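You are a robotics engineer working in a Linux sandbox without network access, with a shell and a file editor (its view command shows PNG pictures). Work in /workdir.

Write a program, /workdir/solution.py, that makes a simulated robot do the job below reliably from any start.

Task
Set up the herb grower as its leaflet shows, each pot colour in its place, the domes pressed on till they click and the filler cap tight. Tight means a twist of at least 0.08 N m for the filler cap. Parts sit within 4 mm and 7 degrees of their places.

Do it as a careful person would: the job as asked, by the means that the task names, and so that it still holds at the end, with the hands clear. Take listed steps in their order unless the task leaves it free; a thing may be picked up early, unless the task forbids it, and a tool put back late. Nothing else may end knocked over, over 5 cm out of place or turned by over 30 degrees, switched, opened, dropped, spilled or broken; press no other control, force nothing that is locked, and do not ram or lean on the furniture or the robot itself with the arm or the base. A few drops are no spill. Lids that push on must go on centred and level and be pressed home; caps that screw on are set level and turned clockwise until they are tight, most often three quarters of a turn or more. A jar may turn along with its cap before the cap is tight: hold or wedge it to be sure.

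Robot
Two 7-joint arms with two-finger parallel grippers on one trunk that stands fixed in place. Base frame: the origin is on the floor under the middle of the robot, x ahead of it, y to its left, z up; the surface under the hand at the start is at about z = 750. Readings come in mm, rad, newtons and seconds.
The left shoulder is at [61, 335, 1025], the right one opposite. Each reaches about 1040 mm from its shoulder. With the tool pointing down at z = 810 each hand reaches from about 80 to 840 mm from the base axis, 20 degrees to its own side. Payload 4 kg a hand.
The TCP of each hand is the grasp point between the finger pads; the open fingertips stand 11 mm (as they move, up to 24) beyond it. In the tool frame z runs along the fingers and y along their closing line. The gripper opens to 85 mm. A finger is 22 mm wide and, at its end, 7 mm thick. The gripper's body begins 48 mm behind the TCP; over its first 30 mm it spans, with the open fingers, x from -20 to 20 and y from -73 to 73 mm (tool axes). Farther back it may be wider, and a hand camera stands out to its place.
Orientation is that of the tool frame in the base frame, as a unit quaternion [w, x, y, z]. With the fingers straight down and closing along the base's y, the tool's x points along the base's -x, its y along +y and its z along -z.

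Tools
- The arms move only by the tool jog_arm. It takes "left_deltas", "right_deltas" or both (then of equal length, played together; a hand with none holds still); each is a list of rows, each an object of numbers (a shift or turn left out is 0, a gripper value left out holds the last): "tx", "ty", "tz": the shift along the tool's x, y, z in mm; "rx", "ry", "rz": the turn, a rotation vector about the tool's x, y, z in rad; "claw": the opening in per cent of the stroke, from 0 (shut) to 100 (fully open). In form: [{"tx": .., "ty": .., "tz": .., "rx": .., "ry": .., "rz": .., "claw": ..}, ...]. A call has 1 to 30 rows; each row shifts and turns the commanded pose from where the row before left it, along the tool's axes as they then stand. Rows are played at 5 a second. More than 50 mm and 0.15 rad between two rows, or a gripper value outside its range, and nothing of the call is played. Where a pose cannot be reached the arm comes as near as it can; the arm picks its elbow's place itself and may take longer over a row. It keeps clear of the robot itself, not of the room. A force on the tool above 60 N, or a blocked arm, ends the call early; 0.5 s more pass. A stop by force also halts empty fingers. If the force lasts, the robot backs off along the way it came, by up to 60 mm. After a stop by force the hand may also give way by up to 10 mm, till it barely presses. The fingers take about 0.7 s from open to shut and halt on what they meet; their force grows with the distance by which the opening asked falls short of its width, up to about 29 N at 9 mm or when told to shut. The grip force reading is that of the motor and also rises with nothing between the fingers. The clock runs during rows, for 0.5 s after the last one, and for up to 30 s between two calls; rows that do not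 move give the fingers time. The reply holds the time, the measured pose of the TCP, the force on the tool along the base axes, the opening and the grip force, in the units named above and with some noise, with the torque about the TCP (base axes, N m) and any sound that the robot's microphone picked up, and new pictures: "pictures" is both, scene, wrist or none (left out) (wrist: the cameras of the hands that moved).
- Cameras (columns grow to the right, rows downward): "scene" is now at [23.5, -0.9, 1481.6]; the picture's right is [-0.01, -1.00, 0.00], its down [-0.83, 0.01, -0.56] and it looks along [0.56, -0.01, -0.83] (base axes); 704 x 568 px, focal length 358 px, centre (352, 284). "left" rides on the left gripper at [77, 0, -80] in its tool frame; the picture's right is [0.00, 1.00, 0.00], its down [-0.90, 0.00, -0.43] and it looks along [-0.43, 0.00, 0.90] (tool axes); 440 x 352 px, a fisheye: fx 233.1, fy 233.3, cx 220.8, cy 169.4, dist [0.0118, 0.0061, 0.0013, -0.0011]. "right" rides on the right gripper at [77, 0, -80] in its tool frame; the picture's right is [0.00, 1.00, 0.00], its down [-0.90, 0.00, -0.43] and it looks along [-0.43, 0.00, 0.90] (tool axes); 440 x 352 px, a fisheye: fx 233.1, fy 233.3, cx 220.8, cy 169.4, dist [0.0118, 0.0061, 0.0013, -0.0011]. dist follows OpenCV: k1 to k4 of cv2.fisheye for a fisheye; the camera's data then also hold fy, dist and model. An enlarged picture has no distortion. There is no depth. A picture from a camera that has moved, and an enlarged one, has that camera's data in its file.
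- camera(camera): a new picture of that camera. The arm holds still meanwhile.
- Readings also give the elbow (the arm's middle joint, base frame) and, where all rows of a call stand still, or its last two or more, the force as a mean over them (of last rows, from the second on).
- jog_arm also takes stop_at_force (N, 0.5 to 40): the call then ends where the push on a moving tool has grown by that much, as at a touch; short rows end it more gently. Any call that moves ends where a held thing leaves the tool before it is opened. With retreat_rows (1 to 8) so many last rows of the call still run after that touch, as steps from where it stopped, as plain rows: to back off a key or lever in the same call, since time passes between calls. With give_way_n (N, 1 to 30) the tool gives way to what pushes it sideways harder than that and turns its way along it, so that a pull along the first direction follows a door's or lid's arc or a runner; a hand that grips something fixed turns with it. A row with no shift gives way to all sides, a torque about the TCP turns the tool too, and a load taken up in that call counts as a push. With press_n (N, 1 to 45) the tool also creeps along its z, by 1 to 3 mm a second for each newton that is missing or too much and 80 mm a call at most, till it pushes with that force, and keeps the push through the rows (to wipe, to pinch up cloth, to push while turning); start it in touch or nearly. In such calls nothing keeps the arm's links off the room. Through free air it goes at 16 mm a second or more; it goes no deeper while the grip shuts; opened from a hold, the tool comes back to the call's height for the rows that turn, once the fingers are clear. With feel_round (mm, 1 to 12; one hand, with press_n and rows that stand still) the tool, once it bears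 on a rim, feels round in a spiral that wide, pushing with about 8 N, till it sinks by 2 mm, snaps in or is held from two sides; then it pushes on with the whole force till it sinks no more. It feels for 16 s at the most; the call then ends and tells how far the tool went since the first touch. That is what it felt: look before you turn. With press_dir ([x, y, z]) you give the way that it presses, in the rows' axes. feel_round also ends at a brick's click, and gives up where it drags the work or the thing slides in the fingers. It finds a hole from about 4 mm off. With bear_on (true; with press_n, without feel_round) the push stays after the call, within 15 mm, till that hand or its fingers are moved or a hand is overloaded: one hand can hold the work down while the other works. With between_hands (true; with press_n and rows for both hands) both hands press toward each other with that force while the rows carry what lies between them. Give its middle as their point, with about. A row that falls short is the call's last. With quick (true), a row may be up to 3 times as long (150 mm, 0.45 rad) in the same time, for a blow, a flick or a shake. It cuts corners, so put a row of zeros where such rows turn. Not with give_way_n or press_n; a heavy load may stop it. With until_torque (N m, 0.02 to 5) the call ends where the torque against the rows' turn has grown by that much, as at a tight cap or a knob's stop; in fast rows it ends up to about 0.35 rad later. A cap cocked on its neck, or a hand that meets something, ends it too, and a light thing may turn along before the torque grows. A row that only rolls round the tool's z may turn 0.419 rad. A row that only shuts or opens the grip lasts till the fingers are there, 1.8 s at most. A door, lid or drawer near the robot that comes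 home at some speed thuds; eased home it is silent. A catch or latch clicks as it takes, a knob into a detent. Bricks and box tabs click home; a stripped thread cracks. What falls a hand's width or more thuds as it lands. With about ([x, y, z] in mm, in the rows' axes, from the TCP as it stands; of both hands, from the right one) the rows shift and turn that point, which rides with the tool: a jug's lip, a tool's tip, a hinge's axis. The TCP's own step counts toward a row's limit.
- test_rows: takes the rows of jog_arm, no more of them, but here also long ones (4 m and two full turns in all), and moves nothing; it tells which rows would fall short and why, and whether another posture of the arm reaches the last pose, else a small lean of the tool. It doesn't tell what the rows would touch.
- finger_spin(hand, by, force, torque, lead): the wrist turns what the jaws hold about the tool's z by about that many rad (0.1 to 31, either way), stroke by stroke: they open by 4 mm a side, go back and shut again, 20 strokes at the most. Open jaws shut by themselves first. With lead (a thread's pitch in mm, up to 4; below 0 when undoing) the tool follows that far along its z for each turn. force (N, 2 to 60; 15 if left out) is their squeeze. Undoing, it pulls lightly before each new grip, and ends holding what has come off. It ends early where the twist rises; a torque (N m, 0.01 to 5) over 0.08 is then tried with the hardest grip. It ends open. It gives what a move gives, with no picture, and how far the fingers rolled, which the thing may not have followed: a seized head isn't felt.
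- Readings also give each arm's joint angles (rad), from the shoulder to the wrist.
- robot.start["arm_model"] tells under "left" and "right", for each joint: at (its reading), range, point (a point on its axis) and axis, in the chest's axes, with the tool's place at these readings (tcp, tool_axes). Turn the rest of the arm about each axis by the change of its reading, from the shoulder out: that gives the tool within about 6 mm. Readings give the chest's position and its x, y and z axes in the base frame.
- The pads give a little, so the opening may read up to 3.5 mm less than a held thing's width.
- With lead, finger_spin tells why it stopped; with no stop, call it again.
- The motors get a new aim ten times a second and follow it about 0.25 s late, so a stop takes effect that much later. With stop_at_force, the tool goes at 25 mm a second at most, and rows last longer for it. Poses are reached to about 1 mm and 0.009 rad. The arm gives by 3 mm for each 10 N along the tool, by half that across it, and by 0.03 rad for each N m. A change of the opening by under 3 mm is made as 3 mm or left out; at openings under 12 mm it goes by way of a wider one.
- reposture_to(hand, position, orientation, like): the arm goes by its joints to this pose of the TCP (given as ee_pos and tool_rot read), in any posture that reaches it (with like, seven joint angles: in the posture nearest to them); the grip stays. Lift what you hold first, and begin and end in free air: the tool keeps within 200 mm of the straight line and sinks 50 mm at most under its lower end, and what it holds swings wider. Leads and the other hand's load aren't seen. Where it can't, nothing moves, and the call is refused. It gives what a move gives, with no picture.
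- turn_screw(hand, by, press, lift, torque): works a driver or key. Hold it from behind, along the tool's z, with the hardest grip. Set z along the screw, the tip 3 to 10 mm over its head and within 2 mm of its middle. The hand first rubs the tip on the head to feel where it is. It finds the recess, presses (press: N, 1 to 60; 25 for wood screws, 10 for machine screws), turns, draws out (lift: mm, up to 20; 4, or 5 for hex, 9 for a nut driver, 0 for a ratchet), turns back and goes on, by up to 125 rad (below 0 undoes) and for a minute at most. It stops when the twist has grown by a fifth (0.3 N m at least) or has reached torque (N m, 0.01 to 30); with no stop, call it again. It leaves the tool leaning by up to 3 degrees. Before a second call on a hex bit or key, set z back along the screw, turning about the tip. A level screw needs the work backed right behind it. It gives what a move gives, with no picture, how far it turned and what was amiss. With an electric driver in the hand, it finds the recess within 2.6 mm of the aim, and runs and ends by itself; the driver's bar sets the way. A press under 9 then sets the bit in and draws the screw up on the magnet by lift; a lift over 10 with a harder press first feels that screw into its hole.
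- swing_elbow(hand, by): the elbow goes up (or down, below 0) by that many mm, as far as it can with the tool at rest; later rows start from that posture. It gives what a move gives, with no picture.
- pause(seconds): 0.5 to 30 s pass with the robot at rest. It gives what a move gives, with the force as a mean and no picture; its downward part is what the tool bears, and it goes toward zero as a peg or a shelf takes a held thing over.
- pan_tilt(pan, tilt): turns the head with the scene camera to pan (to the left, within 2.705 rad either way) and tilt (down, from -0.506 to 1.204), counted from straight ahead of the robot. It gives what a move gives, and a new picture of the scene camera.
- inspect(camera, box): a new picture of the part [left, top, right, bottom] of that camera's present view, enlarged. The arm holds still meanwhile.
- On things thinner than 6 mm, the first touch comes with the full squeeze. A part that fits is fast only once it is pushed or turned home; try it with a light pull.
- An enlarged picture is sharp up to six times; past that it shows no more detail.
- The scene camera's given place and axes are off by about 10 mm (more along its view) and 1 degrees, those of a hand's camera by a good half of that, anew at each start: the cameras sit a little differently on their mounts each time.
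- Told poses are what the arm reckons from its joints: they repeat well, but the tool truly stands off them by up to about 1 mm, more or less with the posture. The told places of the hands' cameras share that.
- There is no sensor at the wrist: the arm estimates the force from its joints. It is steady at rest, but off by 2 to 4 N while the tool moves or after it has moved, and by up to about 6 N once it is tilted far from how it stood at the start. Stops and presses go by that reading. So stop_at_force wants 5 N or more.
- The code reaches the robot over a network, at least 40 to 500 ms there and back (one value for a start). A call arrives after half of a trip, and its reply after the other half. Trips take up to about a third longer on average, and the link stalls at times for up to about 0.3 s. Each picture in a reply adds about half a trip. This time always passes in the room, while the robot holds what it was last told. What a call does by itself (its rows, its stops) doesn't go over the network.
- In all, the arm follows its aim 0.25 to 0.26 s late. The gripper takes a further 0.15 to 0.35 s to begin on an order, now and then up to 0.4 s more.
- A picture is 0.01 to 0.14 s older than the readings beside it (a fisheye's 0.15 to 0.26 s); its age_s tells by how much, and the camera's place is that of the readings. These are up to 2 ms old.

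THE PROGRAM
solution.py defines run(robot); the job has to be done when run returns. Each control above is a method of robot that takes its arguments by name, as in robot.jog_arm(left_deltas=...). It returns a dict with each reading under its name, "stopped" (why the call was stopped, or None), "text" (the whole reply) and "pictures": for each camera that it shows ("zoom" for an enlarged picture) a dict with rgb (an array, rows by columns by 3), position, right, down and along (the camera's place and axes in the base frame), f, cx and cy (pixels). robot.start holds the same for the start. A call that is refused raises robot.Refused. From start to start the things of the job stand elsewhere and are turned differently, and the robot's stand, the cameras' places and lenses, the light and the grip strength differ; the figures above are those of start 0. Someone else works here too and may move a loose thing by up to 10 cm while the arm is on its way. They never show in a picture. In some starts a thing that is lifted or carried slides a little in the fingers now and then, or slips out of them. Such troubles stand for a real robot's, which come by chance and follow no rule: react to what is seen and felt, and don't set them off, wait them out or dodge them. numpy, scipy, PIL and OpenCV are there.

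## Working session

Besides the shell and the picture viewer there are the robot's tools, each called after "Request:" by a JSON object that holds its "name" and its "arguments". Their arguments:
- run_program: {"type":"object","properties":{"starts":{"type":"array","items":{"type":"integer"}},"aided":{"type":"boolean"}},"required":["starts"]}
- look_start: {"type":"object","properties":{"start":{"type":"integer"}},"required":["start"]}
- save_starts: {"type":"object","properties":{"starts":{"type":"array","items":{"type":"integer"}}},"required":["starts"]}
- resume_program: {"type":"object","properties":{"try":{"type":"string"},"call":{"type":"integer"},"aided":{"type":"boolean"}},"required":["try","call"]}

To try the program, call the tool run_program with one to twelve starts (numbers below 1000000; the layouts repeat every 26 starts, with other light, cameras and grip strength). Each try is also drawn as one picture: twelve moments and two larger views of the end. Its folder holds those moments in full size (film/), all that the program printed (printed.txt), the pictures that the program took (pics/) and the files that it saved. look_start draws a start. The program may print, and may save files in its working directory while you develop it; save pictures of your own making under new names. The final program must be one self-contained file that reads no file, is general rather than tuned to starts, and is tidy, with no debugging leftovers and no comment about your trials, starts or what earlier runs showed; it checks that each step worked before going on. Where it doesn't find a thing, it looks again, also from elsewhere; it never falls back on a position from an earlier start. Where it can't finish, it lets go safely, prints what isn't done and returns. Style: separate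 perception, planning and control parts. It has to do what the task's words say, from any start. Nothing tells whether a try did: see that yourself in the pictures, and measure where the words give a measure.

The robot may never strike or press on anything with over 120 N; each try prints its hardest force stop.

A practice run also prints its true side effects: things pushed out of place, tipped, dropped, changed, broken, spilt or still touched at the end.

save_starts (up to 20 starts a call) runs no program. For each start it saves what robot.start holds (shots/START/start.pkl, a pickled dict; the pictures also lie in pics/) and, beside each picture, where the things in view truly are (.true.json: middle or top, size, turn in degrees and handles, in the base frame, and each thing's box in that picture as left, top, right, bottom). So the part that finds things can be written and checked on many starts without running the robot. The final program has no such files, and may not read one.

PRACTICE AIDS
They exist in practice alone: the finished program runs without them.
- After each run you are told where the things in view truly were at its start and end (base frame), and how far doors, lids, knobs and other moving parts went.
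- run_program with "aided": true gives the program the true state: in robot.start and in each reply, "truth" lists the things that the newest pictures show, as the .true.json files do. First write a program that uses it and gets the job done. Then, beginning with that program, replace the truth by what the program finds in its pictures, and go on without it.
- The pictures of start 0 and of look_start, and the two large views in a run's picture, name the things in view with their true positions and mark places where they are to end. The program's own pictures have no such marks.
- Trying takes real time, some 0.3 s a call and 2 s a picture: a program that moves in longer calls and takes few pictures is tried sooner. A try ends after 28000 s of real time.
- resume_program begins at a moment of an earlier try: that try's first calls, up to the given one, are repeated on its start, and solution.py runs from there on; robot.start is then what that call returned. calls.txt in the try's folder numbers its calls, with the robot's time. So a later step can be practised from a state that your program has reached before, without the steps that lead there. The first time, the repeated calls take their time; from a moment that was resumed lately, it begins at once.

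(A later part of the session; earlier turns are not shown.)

```bash
cd /workdir && sed -n 400,790p dev/p2_perception.py
```

```text
        self.border = int(kind.size * self.scale) + 8
        like = view.likeness(kind.colour)
        if kind.size < 100:
            like = cv2.morphologyEx(like, cv2.MORPH_CLOSE, disc(2.5 * scale))
        self.like = self._shrunk(like, 0)
        self.known = self._shrunk((~(view.blind | view.cover(covers, 2))).astype(np.float32), 0)
        self.like *= self.known

    def _shrunk(self, image, outside):
        small = cv2.resize(image, None, fx=self.shrink, fy=self.shrink, interpolation=cv2.INTER_AREA)
        return cv2.copyMakeBorder(small, *[self.border] * 4, cv2.BORDER_CONSTANT, value=outside)

    def _project(self, points):
        return (self.view.project(points) + 0.5) * self.shrink - 0.5 + self.border

    def _unproject(self, pixel, z):
        return self.view.unproject((pixel - self.border + 0.5) / self.shrink - 0.5, z)

    def _silhouette(self, pose):
        """The part's mask, and the pixel at which that mask begins."""
        marks = [self._project(patch) for patch in self.kind.patches(pose)]
        corner = np.floor(np.vstack(marks).min(0)).astype(int) - 5
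        size = np.minimum(np.ceil(np.vstack(marks).max(0)).astype(int) + 6 - corner, 400)
        mask = np.zeros(size[::-1], np.uint8)
        for mark in marks:
            fill(mask, mark - corner)
        for upper, _ in self.kind.holes:
            fill(mask, self._project(pose(upper)) - corner, 0)
        return mask, corner

    def _match(self, pose, reach):
        """Slides the silhouette by up to `reach` pixels; gives the best score and the pose there."""
        mask, corner = self._silhouette(pose)
        low = np.maximum(corner - reach, 0)
        high = np.minimum(corner + mask.shape[::-1] + reach, self.like.shape[::-1])
        if np.any(high - low < mask.shape[::-1]) or not mask.any():
            return 0.0, pose
        window = np.s_[low[1]:high[1], low[0]:high[0]]
        like, unknown = self.like[window], 1 - self.known[window]
        inner = mask.astype(np.float32)
        ring = cv2.dilate(inner, disc(4)) - inner
        scores = (cv2.matchTemplate(like + 0.5 * unknown, inner / inner.sum(), cv2.TM_CCORR)
                  - cv2.matchTemplate(like + 0.1 * unknown, ring / ring.sum(), cv2.TM_CCORR))
        _, score, _, at = cv2.minMaxLoc(scores)
        middle = np.vstack(self.kind.patches(pose)).mean(0)
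        return score, pose.shifted(self._unproject(self._project(middle) + low + at - corner, middle[2]) - middle)

    def _candidates(self, pixel, attitude):
        steps = 1 if self.kind.is_round and abs(attitude[2, 2]) > 0.9 else 24 if self.kind.is_round else 90
        for yaw in np.arange(steps) * 2 * np.pi / steps:
            pose = resting(self.kind, attitude, yaw, (0, 0), self.floor)
            middle = np.vstack(self.kind.patches(pose)).mean(0)
            yield pose.shifted(self._unproject(pixel, middle[2]) - middle)

    def _best(self, pixel, reach):
        best = (0.0, None)
        for rank, attitude in enumerate(self.kind.rests):
            _, pose = max((self._match(pose, reach) for pose in self._candidates(pixel, attitude)), key=lambda m: m[0])
            score, pose = self._match(pose, 3)
            best = max(best, (score - 0.03 * bool(rank), pose), key=lambda m: m[0])
            if best[0] > 0.85:
                break
        return best

    def find(self):
        """The parts of this kind that the view shows."""
        things = []
        count, labels, stats, _ = cv2.connectedComponentsWithStats((self.like > 0.5).astype(np.uint8))
        for label in range(1, count):
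            for _ in range(3):
                pixels = np.argwhere((labels == label) & (self.like > 0.5))[:, ::-1]
                if len(pixels) < 20:
                    break
                area = self._silhouette(next(self._candidates(pixels.mean(0), self.kind.rests[0])))[0].sum()
                if not 0.3 < len(pixels) / max(area, 1) < 5:
                    break
                reach = int(max(5, np.ptp(pixels, axis=0).max() * (0.2 if len(pixels) < 1.3 * area else 0.5)))
                score, pose = self._best(pixels.mean(0), reach)
                if score < 0.45:
                    break
                things.append(Thing(self.kind, pose, score))
                used = np.zeros(self.like.shape, np.uint8)
                for mark in self.kind.marks:
                    fill(used, self._project(pose(mark)))
                used = cv2.dilate(used, disc(1)) > 0
                self.like[used], self.known[used] = 0, 0
        return things


def colour_match(view, thing, covers):
    """How much more a part's silhouette has of the part's colour than the ring around it."""
    inner = view.cover(thing.kind.patches(thing.pose))
    inner &= ~view.cover([thing.pose(upper) for upper, _ in thing.kind.holes])
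    ring = view.cover(thing.solids(), 6 * view.scale(thing.middle)) & ~view.cover(thing.solids(), 1)
    clear = ~view.blind & ~view.cover(solids_of(covers))
    like = view.likeness(thing.colour)
    inside, around = (like[mask & clear].sum() / max(10, np.sum(mask & clear)) for mask in (inner, ring))
    return inside - 0.7 * around


def shows_sprout(view, pot):
    """Whether the bare top of a plug, with its sprout, shows in a pot."""
    spot = view.cover([pot.pose(lathe([(11, POT_FLOOR + PLUG.height + rise) for rise in (0, 6)]))])
    return view.likeness('peat')[spot].sum() > 0.22 * spot.sum() and view.likeness('green')[spot].sum() > 0.03 * spot.sum()


def orient_cap(views, pose):
    """A pose of the cap, or that pose end over end, whichever has the cap's hollow where close views show one."""
    def hollowness(pose):
        facing = [view for view in views if view.scale(pose.p) > 1.2
                  and angle_between(pose.p - view.eye().p, pose.R[:, 2]) < 72 * DEG]
        return fit(facing, Thing(CAP_HOLLOW, pose), (0.5, 0.5, 0.5, 0, 0, 0), 1.5)[1] - 0.6 if facing else 0.0

    return max(pose, pose @ Pose().moved(np.r_[0, 0, 0, Y * np.pi], CAP.middle), key=hollowness)


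# ---- The tank, and the cameras' mounts as measured on it --------------------------------------

def tank_rim(view, near, reach, yaws):
    """The tank within `reach` of a place, by the thin light line of its rim; None if it doesn't show.

    Its rim is sought at several heights, since the camera may be nearer or farther than it is told to be.
    """
    cell, best = 1.5, (0.2, None)
    steps = np.arange(-reach - 150, reach + 150, cell)
    xs, ys = np.meshgrid(near[0] + steps, near[1] + steps)
    for floor in TABLE + np.arange(-21, 22, 7 if reach < 100 else 14):
        pixels = view.project(np.stack([xs, ys, np.full_like(xs, floor + TANK_RIM)], -1))
        light = sample(np.log(view.rgb[..., 2] + 6), pixels)
        line = ramp(cv2.morphologyEx(light, cv2.MORPH_TOPHAT, disc(4)), 0.02, 0.12) * view.holds(pixels)
        line = cv2.GaussianBlur((line * sample(view.likeness('grey'), pixels)).astype(np.float32), (0, 0), 1.2)
        for yaw in yaws:
            template = np.zeros((200, 200), np.float32)
            corners = flat_pose(0, 0, 0, yaw)(plate((-73.2, 73.2), (-118.2, 118.2), 0))[[0, 1, 3, 2], :2] / cell + 100
            cv2.polylines(template, [np.round(corners).astype(np.int32)], True, 1.0)
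            _, score, _, at = cv2.minMaxLoc(cv2.matchTemplate(line, template / template.sum(), cv2.TM_CCORR))
            if score > best[0]:
                best = (score, Thing(TANK, flat_pose(xs[0, at[0] + 100], ys[at[1] + 100, 0], floor, yaw), score))
    return best[1]


def sight_tank(view, near, reach, yaws):
    """The tank as one view shows it, scored by how well its shape fits; None if it doesn't show."""
    seen = tank_rim(view, near, reach, yaws)
    if seen:
        seen.pose, seen.score = fit([view], seen, (5, 5, 10, 0.015, 0.015, 0.02), 5.0)
    return seen if seen and seen.score > 0.75 else None


def find_tank(views):
    """The tank as the best of some views from above shows it; None if none does."""
    tanks = filter(None, (sight_tank(view, view.eye().p, 260, np.arange(-30, 31, 2) * DEG) for view in views))
    tank = max(tanks, key=lambda thing: thing.score, default=None)
    return tank and Thing(TANK, flat_pose(*tank.pose.p[:2], TABLE, bearing(tank.pose.R[:, 0])))


def solve_mounts(edges, tank):
    """Sets the tank's pose and the cameras' mounts to suit its edges in some views, each a little off by itself."""
    cameras = list({e.view.camera.name: e.view.camera for e in edges}.values())
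    sigma = np.r_[30, 30, 0.3, 0.05, np.tile(np.repeat([6, 0.012], 3), len(cameras)),
                  np.tile(np.repeat([0.7, 0.0014], 3), len(edges))]

    def posed(x):
        return tank.pose.moved(np.r_[x[:3], 0, 0, x[3]], tank.pose.p)

    def misses(x):
        pose, mounts = posed(x), x[4:].reshape(-1, 6)
        return np.concatenate([e.misses(pose, mounts[cameras.index(e.view.camera)] + own)
                               for e, own in zip(edges, mounts[len(cameras):])])

    x = np.zeros(len(sigma))
    for tolerance in (100, 3, 1):
        x = robust_solve(misses, x, sigma, tolerance)
    tank.pose = posed(x)
    for camera, mount in zip(cameras, x[4:].reshape(-1, 6)):
        camera.mount = mount


def calibrate(views, tank):
    """Learns the tank's pose and the mounts of the cameras from some views; gives the views that bear them out."""
    yaws = bearing(tank.pose.R[:, 0]) + np.arange(-3, 3.1, 1.5) * DEG
    sightings = [(view, sight_tank(view, tank.middle, 40, yaws)) for view in views]
    edges = [Edges(view, TANK, seen.pose, (), 2.0) for view, seen in sightings if seen]
    for _ in range(2):
        if edges:
            solve_mounts(edges, tank)
        fits = [(view, *fit([view], tank, (3, 3, 3, 0.01, 0.01, 0.02))) for view in views if share_shown(view, tank) > 0.4]
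        edges = [Edges(view, TANK, pose, (), 2.0) for view, pose, quality in fits
                 if quality > 0.75 and length(pose(TANK.middle) - tank.middle) < 6]
    return [e.view for e in edges]


# ---- What is on the table ------------------------------------------------------------------

CELL, MAP_CORNER, MAP_SHAPE = 2.0, np.array([100.0, -900.0]), (520, 900)
SURE = 0.62                                     # the score from which a sighting is trusted
TALLEST = 330.0                                 # the height taken for what no view sees past


def overlap(a, b):
    """Whether two things would have to share the same room."""
    if RACK in (a.kind, b.kind) and (a.kind.is_round or b.kind.is_round):
        return False
    if length(a.middle - b.middle) > 0.7 * (a.kind.size + b.kind.size):
        return False
    return any(other.depth_of(np.vstack([thing.pose(thing.kind.skin)] + [s.mean(0) for s in thing.solids()])).max() > 2.2
               for thing, other in ((a, b), (b, a)))


def paint(things, grow=0):
    """A map of the table with the height of some things."""
    heights = np.full(MAP_SHAPE, TABLE, np.float32)
    for solid in sorted(solids_of(things), key=lambda solid: solid[:, 2].max()):
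        fill(heights, (solid[:, :2] - MAP_CORNER)[:, ::-1] / CELL, float(solid[:, 2].max()))
    return cv2.dilate(heights, disc(grow / CELL)) if grow else heights


class Bench:
    """What is known of the table: the grower so far, the loose parts, and the heights of all else."""

    def __init__(self, tank):
        self.tank = tank
        self.built = [tank]
        self.loose = []
        self.doubts = []                        # the sightings that a close look did not bear out
        self.clutter = np.full(MAP_SHAPE, TABLE, np.float32)

    def things(self, but=None):
        return [thing for thing in self.built + self.loose if thing is not but]

    def credit(self, thing):
        """How far a sighting is trusted: less where one came to nothing, and less far out among the other things."""
        doubts = sum(doubt.kind is thing.kind and length(doubt.middle - thing.middle) < 40 for doubt in self.doubts)
        return thing.score - 0.15 * doubts - 0.2 * ramp(abs(thing.middle[1] - self.tank.middle[1]), 560, 620)

    def left(self, kind):
        """How many parts of a kind are not yet mounted."""
        return kind.count - sum(thing.kind is kind for thing in self.built)

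    def parts(self, kind):
        """The loose parts of a kind; of more sightings than the kit has parts, the surest ones."""
        seen = [thing for thing in self.loose if thing.kind is kind and self.credit(thing) > 0.42]
        return sorted(seen, key=self.credit, reverse=True)[:self.left(kind)]

    def sure_parts(self, kind):
        return [thing for thing in self.parts(kind) if self.credit(thing) > SURE]

    def accounts_for_all(self, held):
        """Whether the place of every part is known, but for one of this kind in the hand."""
        return all(self.left(kind) - len(self.parts(kind)) <= (kind is held) for kind in KINDS if kind is not RACK)

    def move_grower(self, old, new):
        """Slides and turns the whole grower on the table, such that one of its parts goes from one pose to another."""
        twist = np.r_[(new.p - old.p)[:2], 0, 0, 0, bearing(new.R @ old.R[0])]
        for thing in self.built:
            thing.pose = thing.pose.moved(twist, old.p)

    def shows_grower(self, view, covers):
        """Whether a view shows the grower where it is taken to be."""
        base = self.built[:2][-1]
        return fit([view], Thing(base.kind.seated, base.pose), (2, 2, 0, 0, 0, 0.01), 4.0, covers=covers)[1] > 0.7

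    def track_grower(self, view, added=(), far=False):
        """Follows the grower, with some parts just added, to where a view shows it; tells whether it does show it."""
        things = [*self.built, *added]
        base, covers = things[:2][-1], things[2:]
        thing = Thing(base.kind.seated, base.pose)
        pose, quality = fit([view], thing, (2, 2, 0, 0, 0, 0.01), 4.0, covers=covers)
        if quality <= 0.7 or far:
            reach, step = (112, 4) if far else (24, 2)
            pose, quality = seek(view, thing, reach, step, np.arange(-15, 16) * step * DEG / 2, covers)
        if quality > 0.7:
            self.move_grower(base.pose, pose)
        return quality > 0.7

    def floor(self, thing):
        """The height of what a thing stands on."""
        if thing.bottom > TABLE + TANK_RIM:
            return self.built[:2][-1].pose.p[2] + DECK_TOP
        for rack in self.parts(RACK):
            if thing.kind.is_round and rack.depth_of(np.r_[thing.middle[:2], TABLE + RACK_PLATE / 2]) > 0:
                return TABLE + RACK_PLATE
        return TABLE

    def _judge(self, views, thing, shown=0.7):
        """Fits a thing anew to the views that show it well, and scores it; None if there are none."""
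        views = [view for view in views if share_shown(view, thing, self.built) > shown]
        if not views:
            return None
        pose, edges = fit_resting(views, thing, 5.0, self.built)
        thing = Thing(thing.kind, orient_cap(views, pose) if thing.kind is CAP else pose)
        beside = [other for other in self.built if other.top > thing.middle[2]]
        colour = np.mean([colour_match(view, thing, beside) for view in views])
        thing.score = (edges + colour) / 2 - 0.06 * (abs(thing.pose.R[2] - thing.kind.rests[0][2]).max() > 0.3)
        return thing

    def _recheck(self, views, thing):
        """A known thing as some views show it now; a glimpse at the border only tells that it is still there."""
        seen = self._judge(views, thing)
        central = any(view.holds(view.project(thing.middle), 0.2 * view.shape[0]) for view in views)
        return seen if seen and (central or seen.score < 0.4) else thing

    def notice(self, views):
        """Brings the loose things up to date with what some views show."""
        covers = solids_of(self.built)
        for kind in filter(self.left, KINDS):
            sightings = [self._recheck(views, thing) for thing in self.loose if thing.kind is kind]
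            for view in views:
                for thing in Finder(view, kind, TABLE, covers).find():
                    if not any(other.score > 0.7 and length(thing.middle - other.middle) < 8 for other in sightings):
                        thing.pose = thing.pose.shifted(Z * (self.floor(thing) - TABLE))
                        sightings += filter(None, [self._judge(views, thing)])
            others = [thing for thing in self.loose if thing.kind is not kind]
            self.loose = []
            for thing in sorted(others + sightings, key=lambda thing: -thing.score):
                if thing.score > 0.5 and thing.middle[0] > 260 and not any(overlap(thing, other) for other in self.things()):
                    self.loose.append(thing)
        self.clutter[paint(self.sure_things(), 12) > TABLE] = TABLE

    def spot_on_deck(self, views, kind):
        """A part, roughly placed, where views of the deck show its colour and no mounted part accounts for that."""
        places = self.built[1].pose(box(np.arange(-80, 81, 4), np.arange(-124, 125, 4), DECK_TOP + np.arange(0, 41, 5)))
        alike, votes = solids_of(thing for thing in self.built if thing.kind is kind), []
        for view in views:
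            scale = view.scale(places.mean(0))
            like = view.likeness(Thing(kind, Pose(places[0])).colour) * ~view.cover(alike, 3 * scale)
            votes.append(sample(cv2.GaussianBlur(like, (0, 0), 6 * scale), view.project(places)[None])[0])
        votes = np.mean(votes, axis=0)
        return Thing(kind, Pose(places[votes.argmax()] - kind.middle)) if votes.max() > 0.4 else None

    def _rests_near(self, thing):
        """The ways for a round part to rest flat on what is under it that are near to its pose."""
        axis, floor = thing.pose.R[:, 2], self.floor(thing)
        return [Thing(thing.kind, resting(thing.kind, rest, bearing(axis), thing.middle, floor))
                for rest in thing.kind.rests[:2] + [turn(Y * np.pi)]
                if abs(angle_between(axis, Z) - angle_between(rest[:, 2], Z)) < 15 * DEG and thing.bottom < floor + 10]

    def _is_propped(self, thing):
        """Whether something known touches a part from the side or from below, so that it may well be askew."""
        points = thing.pose(thing.kind.skin)
        touched = any(-3 < other.depth_of(points).max() < 4 for other in self.things() if other.kind is not thing.kind
                      or length(other.middle - thing.middle) > 20)
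        return touched and thing.bottom > TABLE - 3

    def study(self, views, thing):
        """Replaces a round part by what views from several sides show of it; gives None if they don't bear it out."""
        kind, options = thing.kind, []
        self.loose = [other for other in self.loose if other is not thing]
        free = [Thing(kind, pose) for pose in fit_free(views, thing, self.built)]
        flat = [rest for guess in free + [thing] for rest in self._rests_near(guess)]
        askew = [guess for guess in free if self._is_propped(guess) or abs(guess.bottom - TABLE) < 3]
        for guess in flat + askew:
            seen = self._judge(views, guess, 0.4)
            if seen and not any(length(seen.middle - other.middle) < 15 for other in self.built):
                options.append((seen.score - (0 if guess in flat else 0.04 if self._is_propped(guess) else 0.12), seen))
        merit, seen = max(options, key=lambda option: option[0], default=(0, None))
        if merit < SURE - 0.04:
            self.doubts.append(thing)
            return None
        self.loose = [other for other in self.loose if other.score > 0.8 and other.kind is not kind
                      or not overlap(seen, other)] + [seen]
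        return seen

    def sure_things(self):
        return self.built + [thing for kind in KINDS for thing in self.sure_parts(kind)]

    def carve(self, views):
        """Maps the unknown things: they stand where no view sees the table, as high as no view sees past them."""
        known = solids_of(self.sure_things())
        cells = np.stack(np.meshgrid(*(np.arange(1, n, 2) for n in MAP_SHAPE), indexing='ij'), -1) * CELL + MAP_CORNER
        heights, seen = np.full(cells.shape[:2], TALLEST, np.float32), np.zeros(cells.shape[:2], bool)
        for view in views:
            other = ~((view.likeness('wood') > 0.4) | view.cover(known, 5))
            other = cv2.morphologyEx(other.astype(np.uint8), cv2.MORPH_OPEN, disc(2))
            other = cv2.morphologyEx(other, cv2.MORPH_CLOSE, disc(10)).astype(np.float32)
            blind = view.blind.astype(np.float32)
            for height in (0, 160, 200, 240, 280):
                pixels = view.project(np.dstack([cells, np.full(heights.shape, TABLE + max(height, 4))]))
                shown = view.holds(pixels) & (sample(blind, pixels) < 0.5)
                heights[shown & (sample(other, pixels) < 0.5) & (heights > height)] = height
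                seen |= shown & (height == 0)
        table = np.zeros(heights.shape, np.uint8)
        fill(table, np.argwhere(cv2.erode((heights == 0).astype(np.uint8), disc(4)))[:, ::-1])
        heights[~(seen & (table > 0)) & (cells[..., 0] < self.tank.middle[0] + 200)] = 0
        heights = cv2.morphologyEx(heights, cv2.MORPH_OPEN, disc(1))
        self.clutter = TABLE + cv2.resize(heights, MAP_SHAPE[::-1], interpolation=cv2.INTER_NEAREST)
```

```bash
cd /workdir && cat dev/p3_planning.py
```

```text
# ======================================================================================
# Planning
# ======================================================================================

SHOULDER = np.array([60.0, 330.0, 1025.0])      # the left one; the right arm is the left one's mirror image
UPPER_ARM, FOREARM, WRIST_TO_TCP = 420.8, 314.4, 309.5
JOINT_LIMITS = np.array([3.05, 2.2, 3.05, 2.53, 3.05, 2.04, 3.05])
DOWN = np.diag([1.0, -1.0, -1.0])
TILTS = np.arange(-60, 61, 5) * DEG
CRAMPED = 30.0                                  # the cost of reaching into room that no view has shown to be free


def pointing(yaw, tilt=0.0):
    """A tool orientation with the camera toward `yaw`, and the fingers swung from straight down toward it."""
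    return turn(Z * yaw) @ turn(-Y * tilt) @ DOWN


def posture(side, pose):
    """The joint angles for a tool pose with the elbow up and a little out, and the wrist's place from the shoulder."""
    mirror = np.array([1, side, 1])
    R = pose.R * mirror * mirror[:, None]
    wrist = pose.p * mirror - WRIST_TO_TCP * R[:, 2] - SHOULDER
    span, line = min(length(wrist), UPPER_ARM + FOREARM - 1), unit(wrist)
    along = (span ** 2 + UPPER_ARM ** 2 - FOREARM ** 2) / (2 * span)
    up = turn(-line * 20 * DEG) @ unit(Z - line * line[2])
    elbow = line * along + up * np.sqrt(max(0.0, UPPER_ARM ** 2 - along ** 2))
    q1, q2 = -bearing(elbow), angle_between(elbow, Z)
    upper = turn(-Z * q1) @ turn(Y * q2)
    forearm = upper.T @ (line * span - elbow)
    q3, q4 = bearing(forearm), angle_between(forearm, Z)
    rest = (upper @ turn(Z * q3) @ turn(Y * q4)).T @ R @ np.diag([-1, -1, 1])
    return np.array([q1, q2, q3, q4, bearing(rest[:, 2]), angle_between(rest[:, 2], Z),
                     np.arctan2(rest[2, 1], -rest[2, 0])]), wrist


def strain(side, pose):
    """How awkward a tool pose is for an arm; infinite out of its reach."""
    joints, wrist = posture(side, pose)
    span, spare = length(wrist), (JOINT_LIMITS - abs(joints))[[1, 3, 5, 6]]
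    if span > 712 or spare.min() < 0.08 or wrist[0] < 90:
        return np.inf
    return float(1.5 * ramp(span, 660, 712) + ramp(spare, 0.5, 0.08).sum() + ramp(wrist[0], 220, 90)
                 + 0.6 * ramp(abs(joints[4]), 1.2, 2.4) + 0.6 * ramp(joints[5], 0.5, 0.1)
                 + 0.1 * abs(joints[6]) + ramp(-wrist[1], 200, 700))


class Relief:
    """The heights of what the hand has to keep clear of."""

    def __init__(self, bench, but=None):
        self._things = paint(bench.things(but))
        self._all = np.maximum(self._things, bench.clutter)
        self._grown = {}

    def depth(self, points, margin, clutter=True):
        """How far some points have to rise to be above all that is within `margin` of them sideways."""
        if (margin, clutter) not in self._grown:
            self._grown[margin, clutter] = cv2.dilate(self._all if clutter else self._things, disc(margin / CELL))
        cells = np.clip(np.round((points[:, :2] - MAP_CORNER) / CELL).astype(int), 0, np.array(MAP_SHAPE) - 1)
        return float((self._grown[margin, clutter][cells[:, 0], cells[:, 1]] - points[:, 2]).max())

    def crowding(self, points):
        """The cost of the hand's being this near to things; infinite where it would touch a known one."""
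        if self.depth(points, 2, clutter=False) > 0:
            return np.inf
        return float(sum(weight * ramp(self.depth(points, margin), 0, 6)
                         for margin, weight in ((2, CRAMPED), (6, 2), (14, 0.7))))


# ---- Grasps ----------------------------------------------------------------------------

def stances(thing, grip):
    """The yaws of the tool that suit a grip, each with the point that the fingers then go to."""
    point, axis = thing.pose(grip.point), thing.pose.R[:, 2]
    if grip.axis is None and abs(axis[2]) > 0.99:
        return [(yaw, point) for yaw in np.arange(0, 360, 15) * DEG]
    closing = np.cross(axis, Z) if grip.axis is None else thing.pose.R @ grip.axis
    if abs(closing[2]) > 0.4:
        return []
    play = plate((-10 * DEG, 0, 10 * DEG), (-6, 0, 6), 0) if grip.axis is Z else np.zeros((1, 3))
    return [(bearing(closing) + quarter + askew, point + aside * unit(np.cross(closing, Z)))
            for quarter in (-np.pi / 2, np.pi / 2) for askew, aside, _ in play]


def rough_grips(thing):
    """Grips on a part from any side; it may turn in them, so they only do for getting it out of a corner."""
    grips = []
    for yaw in np.arange(0, 180, 15) * DEG:
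        aside, closing, _ = turn(-Z * yaw) @ thing.pose.R
        width = 2 * np.ceil(np.ptp(thing.kind.points @ closing) / 2)
        grips += [Grip(thing.kind.middle + shift * aside, width, 9, closing, False, least=10) for shift in (-7, 0, 7)]
    return grips


def grasps(thing, grips):
    """The tool poses at which a part can be taken where it lies, each with its grip."""
    for grip in grips:
        height = thing.pose(grip.point)[2]
        lowest = max(height - grip.depth, thing.bottom + 1.5)
        for yaw, point in stances(thing, grip) if height > thing.middle[2] - 13 else ():
            for tilt in TILTS:
                R = pointing(yaw, tilt)
                tip = point + 10 * R[:, 2]
                tip[2] = lowest + 11 * abs(np.sin(tilt))
                yield grip, Pose(tip - tip_reach(grip.width) * R[:, 2], R)


def sight_cost(tool, kind, tip):
    """The cost of a held part's tip being hard to see: behind the fingers, out of the picture, or seen end on."""
    eye = tool @ CAMERA
    _, down, ahead = eye.inverse()(tip)
    below = np.arctan2(down, ahead)
    return float(6 * ramp(below, 18 * DEG, 28 * DEG) + 4 * ramp(-below, 26 * DEG, 40 * DEG)
                 + (kind.height / 110) ** 4 * ramp(angle_between(eye.p - tip, Z), 20 * DEG, 8 * DEG))


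def hides_mouth(tool, seat):
    """Whether a part, held as by the tool at its seat, hides the seat's mouth even when it is drawn well back."""
    by = Z * (seat.entry + 25) - 45 * unit(tool.R[:, 0] * (1, 1, 0))
    eye, corners = tool.shifted(by) @ CAMERA, seat.mouth_corners
    _, down, ahead = eye.inverse()(corners).T
    return np.all((abs(down) > 1.3 * ahead) | Thing(seat.kind, seat.pose.shifted(by)).hides(eye.p, corners))


def lean(tool):
    return angle_between(tool.R[:, 2], -Z)


def spin(side, tool):
    """How far the hand is turned about its fingers from having its camera on the side away from the shoulder."""
    camera = turn_onto(tool.R[:, 2], -Z) @ tool.R[:, 0]
    return wrap(bearing(camera) - bearing(tool.p - SHOULDER * (1, side, 1)))


class Plan:
    """How one hand takes a part and brings it to a seat."""

    def __init__(self, side, grip, pick, gap, origin, seat, symmetry, drop, cost):
        self.side, self.grip, self.pick, self.seat = side, grip, pick, seat
        self.origin = origin                    # the pose in which the part lies
        self.gap = gap                          # the opening on the way down to the part
        self.symmetry = symmetry                # which of the part's equivalent poses it ends in
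        self.drop = drop                        # how far above its seat it is let go
        self.cost = cost


RELEASE = 11.0                                  # how much wider than a part the fingers open to leave it


def plan_picks(thing, grips, relief, sides=(1, -1), failed=()):
    """The ways to take a part, as (cost, side, grip, tool pose, opening), the best first."""
    picks = []
    for grip, tool in grasps(thing, grips):
        strains = {side: strain(side, tool) for side in sides}
        if min(strains.values()) == np.inf:
            continue
        gaps = [min(STROKE, grip.width + spare) for spare in (26, 12)]
        crowding, gap = min((relief.crowding(tool(hand_skin(gap, grip.width))) + extra, gap)
                            for gap, extra in zip(gaps, (0, 0.4)))
        for side in sides:
            if crowding + strains[side] < np.inf:
                cost = (strains[side] + strain(side, tool.shifted(Z * 90))) / 2 + crowding
                off_middle = abs(tool.R[:, 0] @ (thing.pose(grip.point) - thing.middle))
                cost += 3 * sum(side == plan.side and length(tool.p - plan.pick.p) < 25
                                and length(turn_vector(tool.R @ plan.pick.R.T)) < 35 * DEG for plan in failed)
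                picks.append((cost + 1.2 * lean(tool) + off_middle / 60, side, grip, tool, gap))
    return sorted((pick for pick in picks if pick[0] < np.inf), key=lambda pick: pick[0])


def placing_cost(side, grip, tool, seat, relief):
    """The cost of bringing a part to its seat with the tool ending thus, and the height to let it go at."""
    hover = tool.shifted(Z * (seat.entry + 25))
    cost = (strain(side, tool) + strain(side, hover)) / 2
    if cost == np.inf or seat.push and (not grip.firm or seat.kind is CAP and lean(tool) > 3 * DEG):
        return np.inf, 0.0
    points = tool(hand_skin(grip.width + RELEASE, grip.width))
    drop = max(0.0, relief.depth(points, 2, clutter=False) + (1.5 if seat.drop else 0.01))
    if drop > seat.drop + 0.5:
        return np.inf, 0.0
    if seat.carrier:
        cost += sight_cost(tool, seat.kind, seat.pose.p) + 2.5 * hides_mouth(tool, seat)
    return cost + relief.crowding(points + Z * drop) + 0.03 * drop, drop


def plan_move(thing, seat, picks, relief):
    """The best of some picks from which a part can be brought to a seat; None if there is none."""
    best, placings = None, {}
    for pick_cost, side, grip, pick, gap in picks:
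        if best and pick_cost >= best.cost:
            break
        hold = thing.pose.inverse() @ pick
        for symmetry in thing.kind.symmetries:
            tool = seat.pose @ symmetry @ hold
            if lean(tool) > 66 * DEG:
                continue
            key = (side, grip, tuple(np.round(tool.p)), tuple(np.round(tool.R, 1).flat))
            if key not in placings:
                placings[key] = placing_cost(side, grip, tool, seat, relief)
            cost, drop = placings[key]
            cost += pick_cost + 0.6 * lean(tool) + 0.1 * abs(spin(side, tool) - spin(side, pick))
            if cost < (best.cost if best else np.inf):
                best = Plan(side, grip, pick, gap, thing.pose, seat, symmetry, drop, cost)
    return best


def free_spots(thing, attitude, relief, middle_y):
    """Roomy poses on the near part of the table to put a part down in, the handiest first."""
    kind, spots = thing.kind, []
    for yaw in [0.0] if kind.is_round and attitude[2, 2] > 0.9 else np.arange(0, 360, 30) * DEG:
        for x in np.arange(380, 701, 40):
            for y in np.arange(-400, 401, 40) + middle_y:
                pose = resting(kind, attitude, yaw, (x, y), TABLE)
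                points = pose(kind.skin) * (1, 1, 0) + Z * (TABLE + 1)
                if points[:, 0].min() > 340 and abs(points[:, 1] - middle_y).max() < 440 and relief.depth(points, 14) < 0:
                    spots.append((length(thing.middle[:2] - (x, y)) + 250 * (relief.depth(points, 40) > 0), pose))
    return [pose for _, pose in sorted(spots, key=lambda spot: spot[0])]


def plan_detour(thing, attitude, seat, picks, relief, middle_y):
    """The best way to put a part down in an attitude, for a second grasp to take it on: its total cost, and its plan."""
    best, tried = (np.inf, None), []
    drop = 0 if attitude is thing.kind.rests[0] and thing.kind is not CAP else 15
    for pose in free_spots(thing, attitude, relief, middle_y):
        if any(length(pose.p - other.p) < 110 and np.allclose(pose.R, other.R) for other in tried):
            continue
        tried.append(pose)
        first = plan_move(thing, Seat(thing.kind, None, pose, drop=drop), picks, relief)
        if first:
            moved = Thing(thing.kind, pose)
            second = plan_move(moved, seat, plan_picks(moved, moved.kind.grips, relief), relief)
            best = min(best, (first.cost / 2 + (second.cost if second else 15) + 1, first), key=lambda way: way[0])
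        if best[0] < 3 + len(tried) * (0.7 if thing.kind.is_round else 0.1) or len(tried) > (70 if best[1] else 24):
            break
    return best


def plan_part(thing, seat, bench, put_down_before, failed, sides=(1, -1)):
    """A plan that brings a part to its seat, or else to a spot where it lies better; None if there is none."""
    kind, relief, best = thing.kind, Relief(bench, but=thing), (np.inf, None)
    for grips in (kind.grips, kind.spare_grips):
        picks = plan_picks(thing, grips, Relief(bench), sides, failed)
        direct = plan_move(thing, seat, picks, relief)
        if direct and direct.cost < (CRAMPED if put_down_before else 4.5):
            return direct
        if direct and direct.cost < best[0]:
            best = direct.cost, direct
        for attitude in kind.rests[:2]:
            if picks and picks[0][0] / 2 + 2 < best[0]:
                best = min(best, plan_detour(thing, attitude, seat, picks, relief, bench.tank.middle[1]),
                           key=lambda way: way[0])
            if best[0] < 9:
                return best[1]
    if best[0] >= CRAMPED / 2 and kind.is_round:
        picks = plan_picks(thing, rough_grips(thing), Relief(bench), sides, failed)
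        cost, plan = plan_detour(thing, thing.pose.R, seat, picks, relief, bench.tank.middle[1])
        best = min(best, (cost + 6, plan), key=lambda way: way[0])
    return best[1]


# ---- Routes ----------------------------------------------------------------------------

CRUISE = TABLE + 95                             # an empty hand keeps above any part, known or not


def turned_between(side, start, goal, share):
    """The orientation part way between two tool poses, such that the wrist never turns the wrong way round."""
    swings = [turn_onto(-Z, pose.R[:, 2]) for pose in (start, goal)]
    yaws = [spin(side, pose) + bearing(pose.p - SHOULDER * (1, side, 1)) for pose in (start, goal)]
    swing = turn((1 - share) * turn_vector(swings[0]) + share * turn_vector(swings[1]))
    return swing @ pointing((1 - share) * yaws[0] + share * yaws[1])


def track(side, start, goal, vias):
    """Tool poses from start to goal by way of some places; the tool turns on the longest leg."""
    corners = [start.p[:2], *vias, goal.p[:2]]
    legs = [length(b - a) for a, b in zip(corners, corners[1:])]
    turning = abs(spin(side, goal) - spin(side, start)) + angle_between(start.R[:, 2], goal.R[:, 2])
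    poses, longest = [start], int(np.argmax(legs))
    for index, (a, b) in enumerate(zip(corners, corners[1:])):
        steps = int(np.ceil(max(legs[index] / 20, turning / 0.15 if index == longest else 0, 0.1)))
        for share in np.arange(1, steps + 1) / steps:
            R = turned_between(side, start, goal, share if index == longest else float(index > longest))
            poses.append(Pose((*(a + share * (b - a)), 0), R))
    return poses


def arch(heights):
    """The lowest course over some heights that rises and falls only once, and not too steeply."""
    steps = abs(np.arange(len(heights)) - np.arange(len(heights))[:, None])
    heights = (heights - 30 * np.maximum(steps - 1, 0)).max(1)
    return np.minimum(np.maximum.accumulate(heights), np.maximum.accumulate(heights[::-1])[::-1])


def plan_route(side, start, goal, points, relief, low=False):
    """Tool poses that lead up, across and down, with the points of the hand and its load clear of everything.

    A low route follows what is on the table, so that a load has not far to fall.
    """
    routes = []
    for limit in (np.inf, 680, 560):
        vias = [np.array([limit, end.p[1]]) for end in (start, goal) if end.p[0] > limit + 20]
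        if limit < np.inf and not vias:
            continue
        poses = track(side, start, goal, vias)
        needed = 20 + np.array([pose.p[2] + relief.depth(pose(points), 14, clutter=min(
            length((pose.p - end.p)[:2]) for end in (start, goal)) > 30) for pose in poses])
        if low:
            heights = arch(np.r_[start.p[2], needed, goal.p[2]])[1:-1]
        else:
            cruise = CRUISE - min((points @ pose.R[2]).min() for pose in poses) if len(poses) > 4 else 0
            heights = np.linspace(*(max(end.p[2], cruise, *needed) for end in (start, goal)), len(poses))
        poses = [Pose((*pose.p[:2], z), pose.R) for pose, z in zip(poses, heights)]
        cost = heights.mean() + 3 * len(poses) + 100 * sum(strain(side, pose) == np.inf for pose in poses)
        routes.append((cost, poses + [goal]))
    return min(routes, key=lambda route: route[0])[1]


def hover_pose(goal, load, seat, points, relief):
    """A tool pose over a seat, drawn back from the camera's side until the seat shows past the held part."""
    width = np.ptp(seat.mouth_corners, axis=0).max()
    mouth = seat.pose.p + lathe([(min(20, width / 2), seat.entry)], sides=12)
    back = -unit(goal.R[:, 0] * (1, 1, 0))
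    for shift in (0, 15, 30, 45):
        rise = max(relief.depth(goal(points) + back * share * shift, 4) for share in (0, 0.5, 1))
        by = Z * max(seat.entry + 25, rise + 14) + back * shift
        hidden = Thing(load.kind, load.pose.shifted(by)).hides((goal.shifted(by) @ CAMERA).p, mouth).mean()
        if hidden < (0.1 if load.kind is LAMP else 0.45):
            break
    return goal.shifted(by)


def offsets(goal, radius):
    """Level shifts of this length all round a goal, first those along the line of sight, which is judged worst."""
    ahead = radius * unit(goal.R[:, 0] * (1, 1, 0))
    angles = np.linspace(0, np.pi, int(np.ceil(1.7 * radius)), endpoint=False)
    return [sign * turn(Z * angle) @ ahead for angle in angles for sign in (-1, 1)] or [ahead]


def viewpoint(R, point, distance):
    """The tool pose of this orientation whose camera has a point straight ahead at this distance."""
    return Pose(point - R @ CAMERA((0, 0, distance)), R)


def plan_view(side, point, wanted, distance, bench, taken=()):
    """A safe tool pose in reach from which a point is in plain sight, in an orientation near the wanted one.

    It sees the point from another side than the views already taken.
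    """
    relief, options = Relief(bench), []
    ring = point + lathe([(12, -8), (12, 12)], sides=6)
    covers = [thing for thing in bench.things() if 30 < length(thing.middle - point) < 200 and thing.top > point[2]]
    for R in [wanted] + [pointing(yaw * DEG, tilt * DEG) for yaw in range(0, 360, 30) for tilt in (0, 12, 25, 40, 55)]:
        pose = viewpoint(R, point, distance)
        rise = max(0.0, relief.depth(pose(hand_skin(STROKE, STROKE)), 14) + 20)
        pose = pose.shifted(Z * rise)
        cost = strain(side, pose) + length(turn_vector(R @ wanted.T)) + rise / 40
        if cost < np.inf:
            eye = (pose @ CAMERA).p
            hidden = np.any([thing.hides(eye, ring) for thing in covers] + [np.zeros(len(ring))], axis=0).mean()
            cost += sum(4 * ramp(angle_between(eye - point, view.eye().p - point), 40 * DEG, 10 * DEG) for view in taken)
            options.append((cost + 6 * hidden + 3 * ramp(angle_between(eye - point, Z), 35 * DEG, 70 * DEG), pose))
    return min(options, key=lambda option: option[0], default=(0, None))[1]
```

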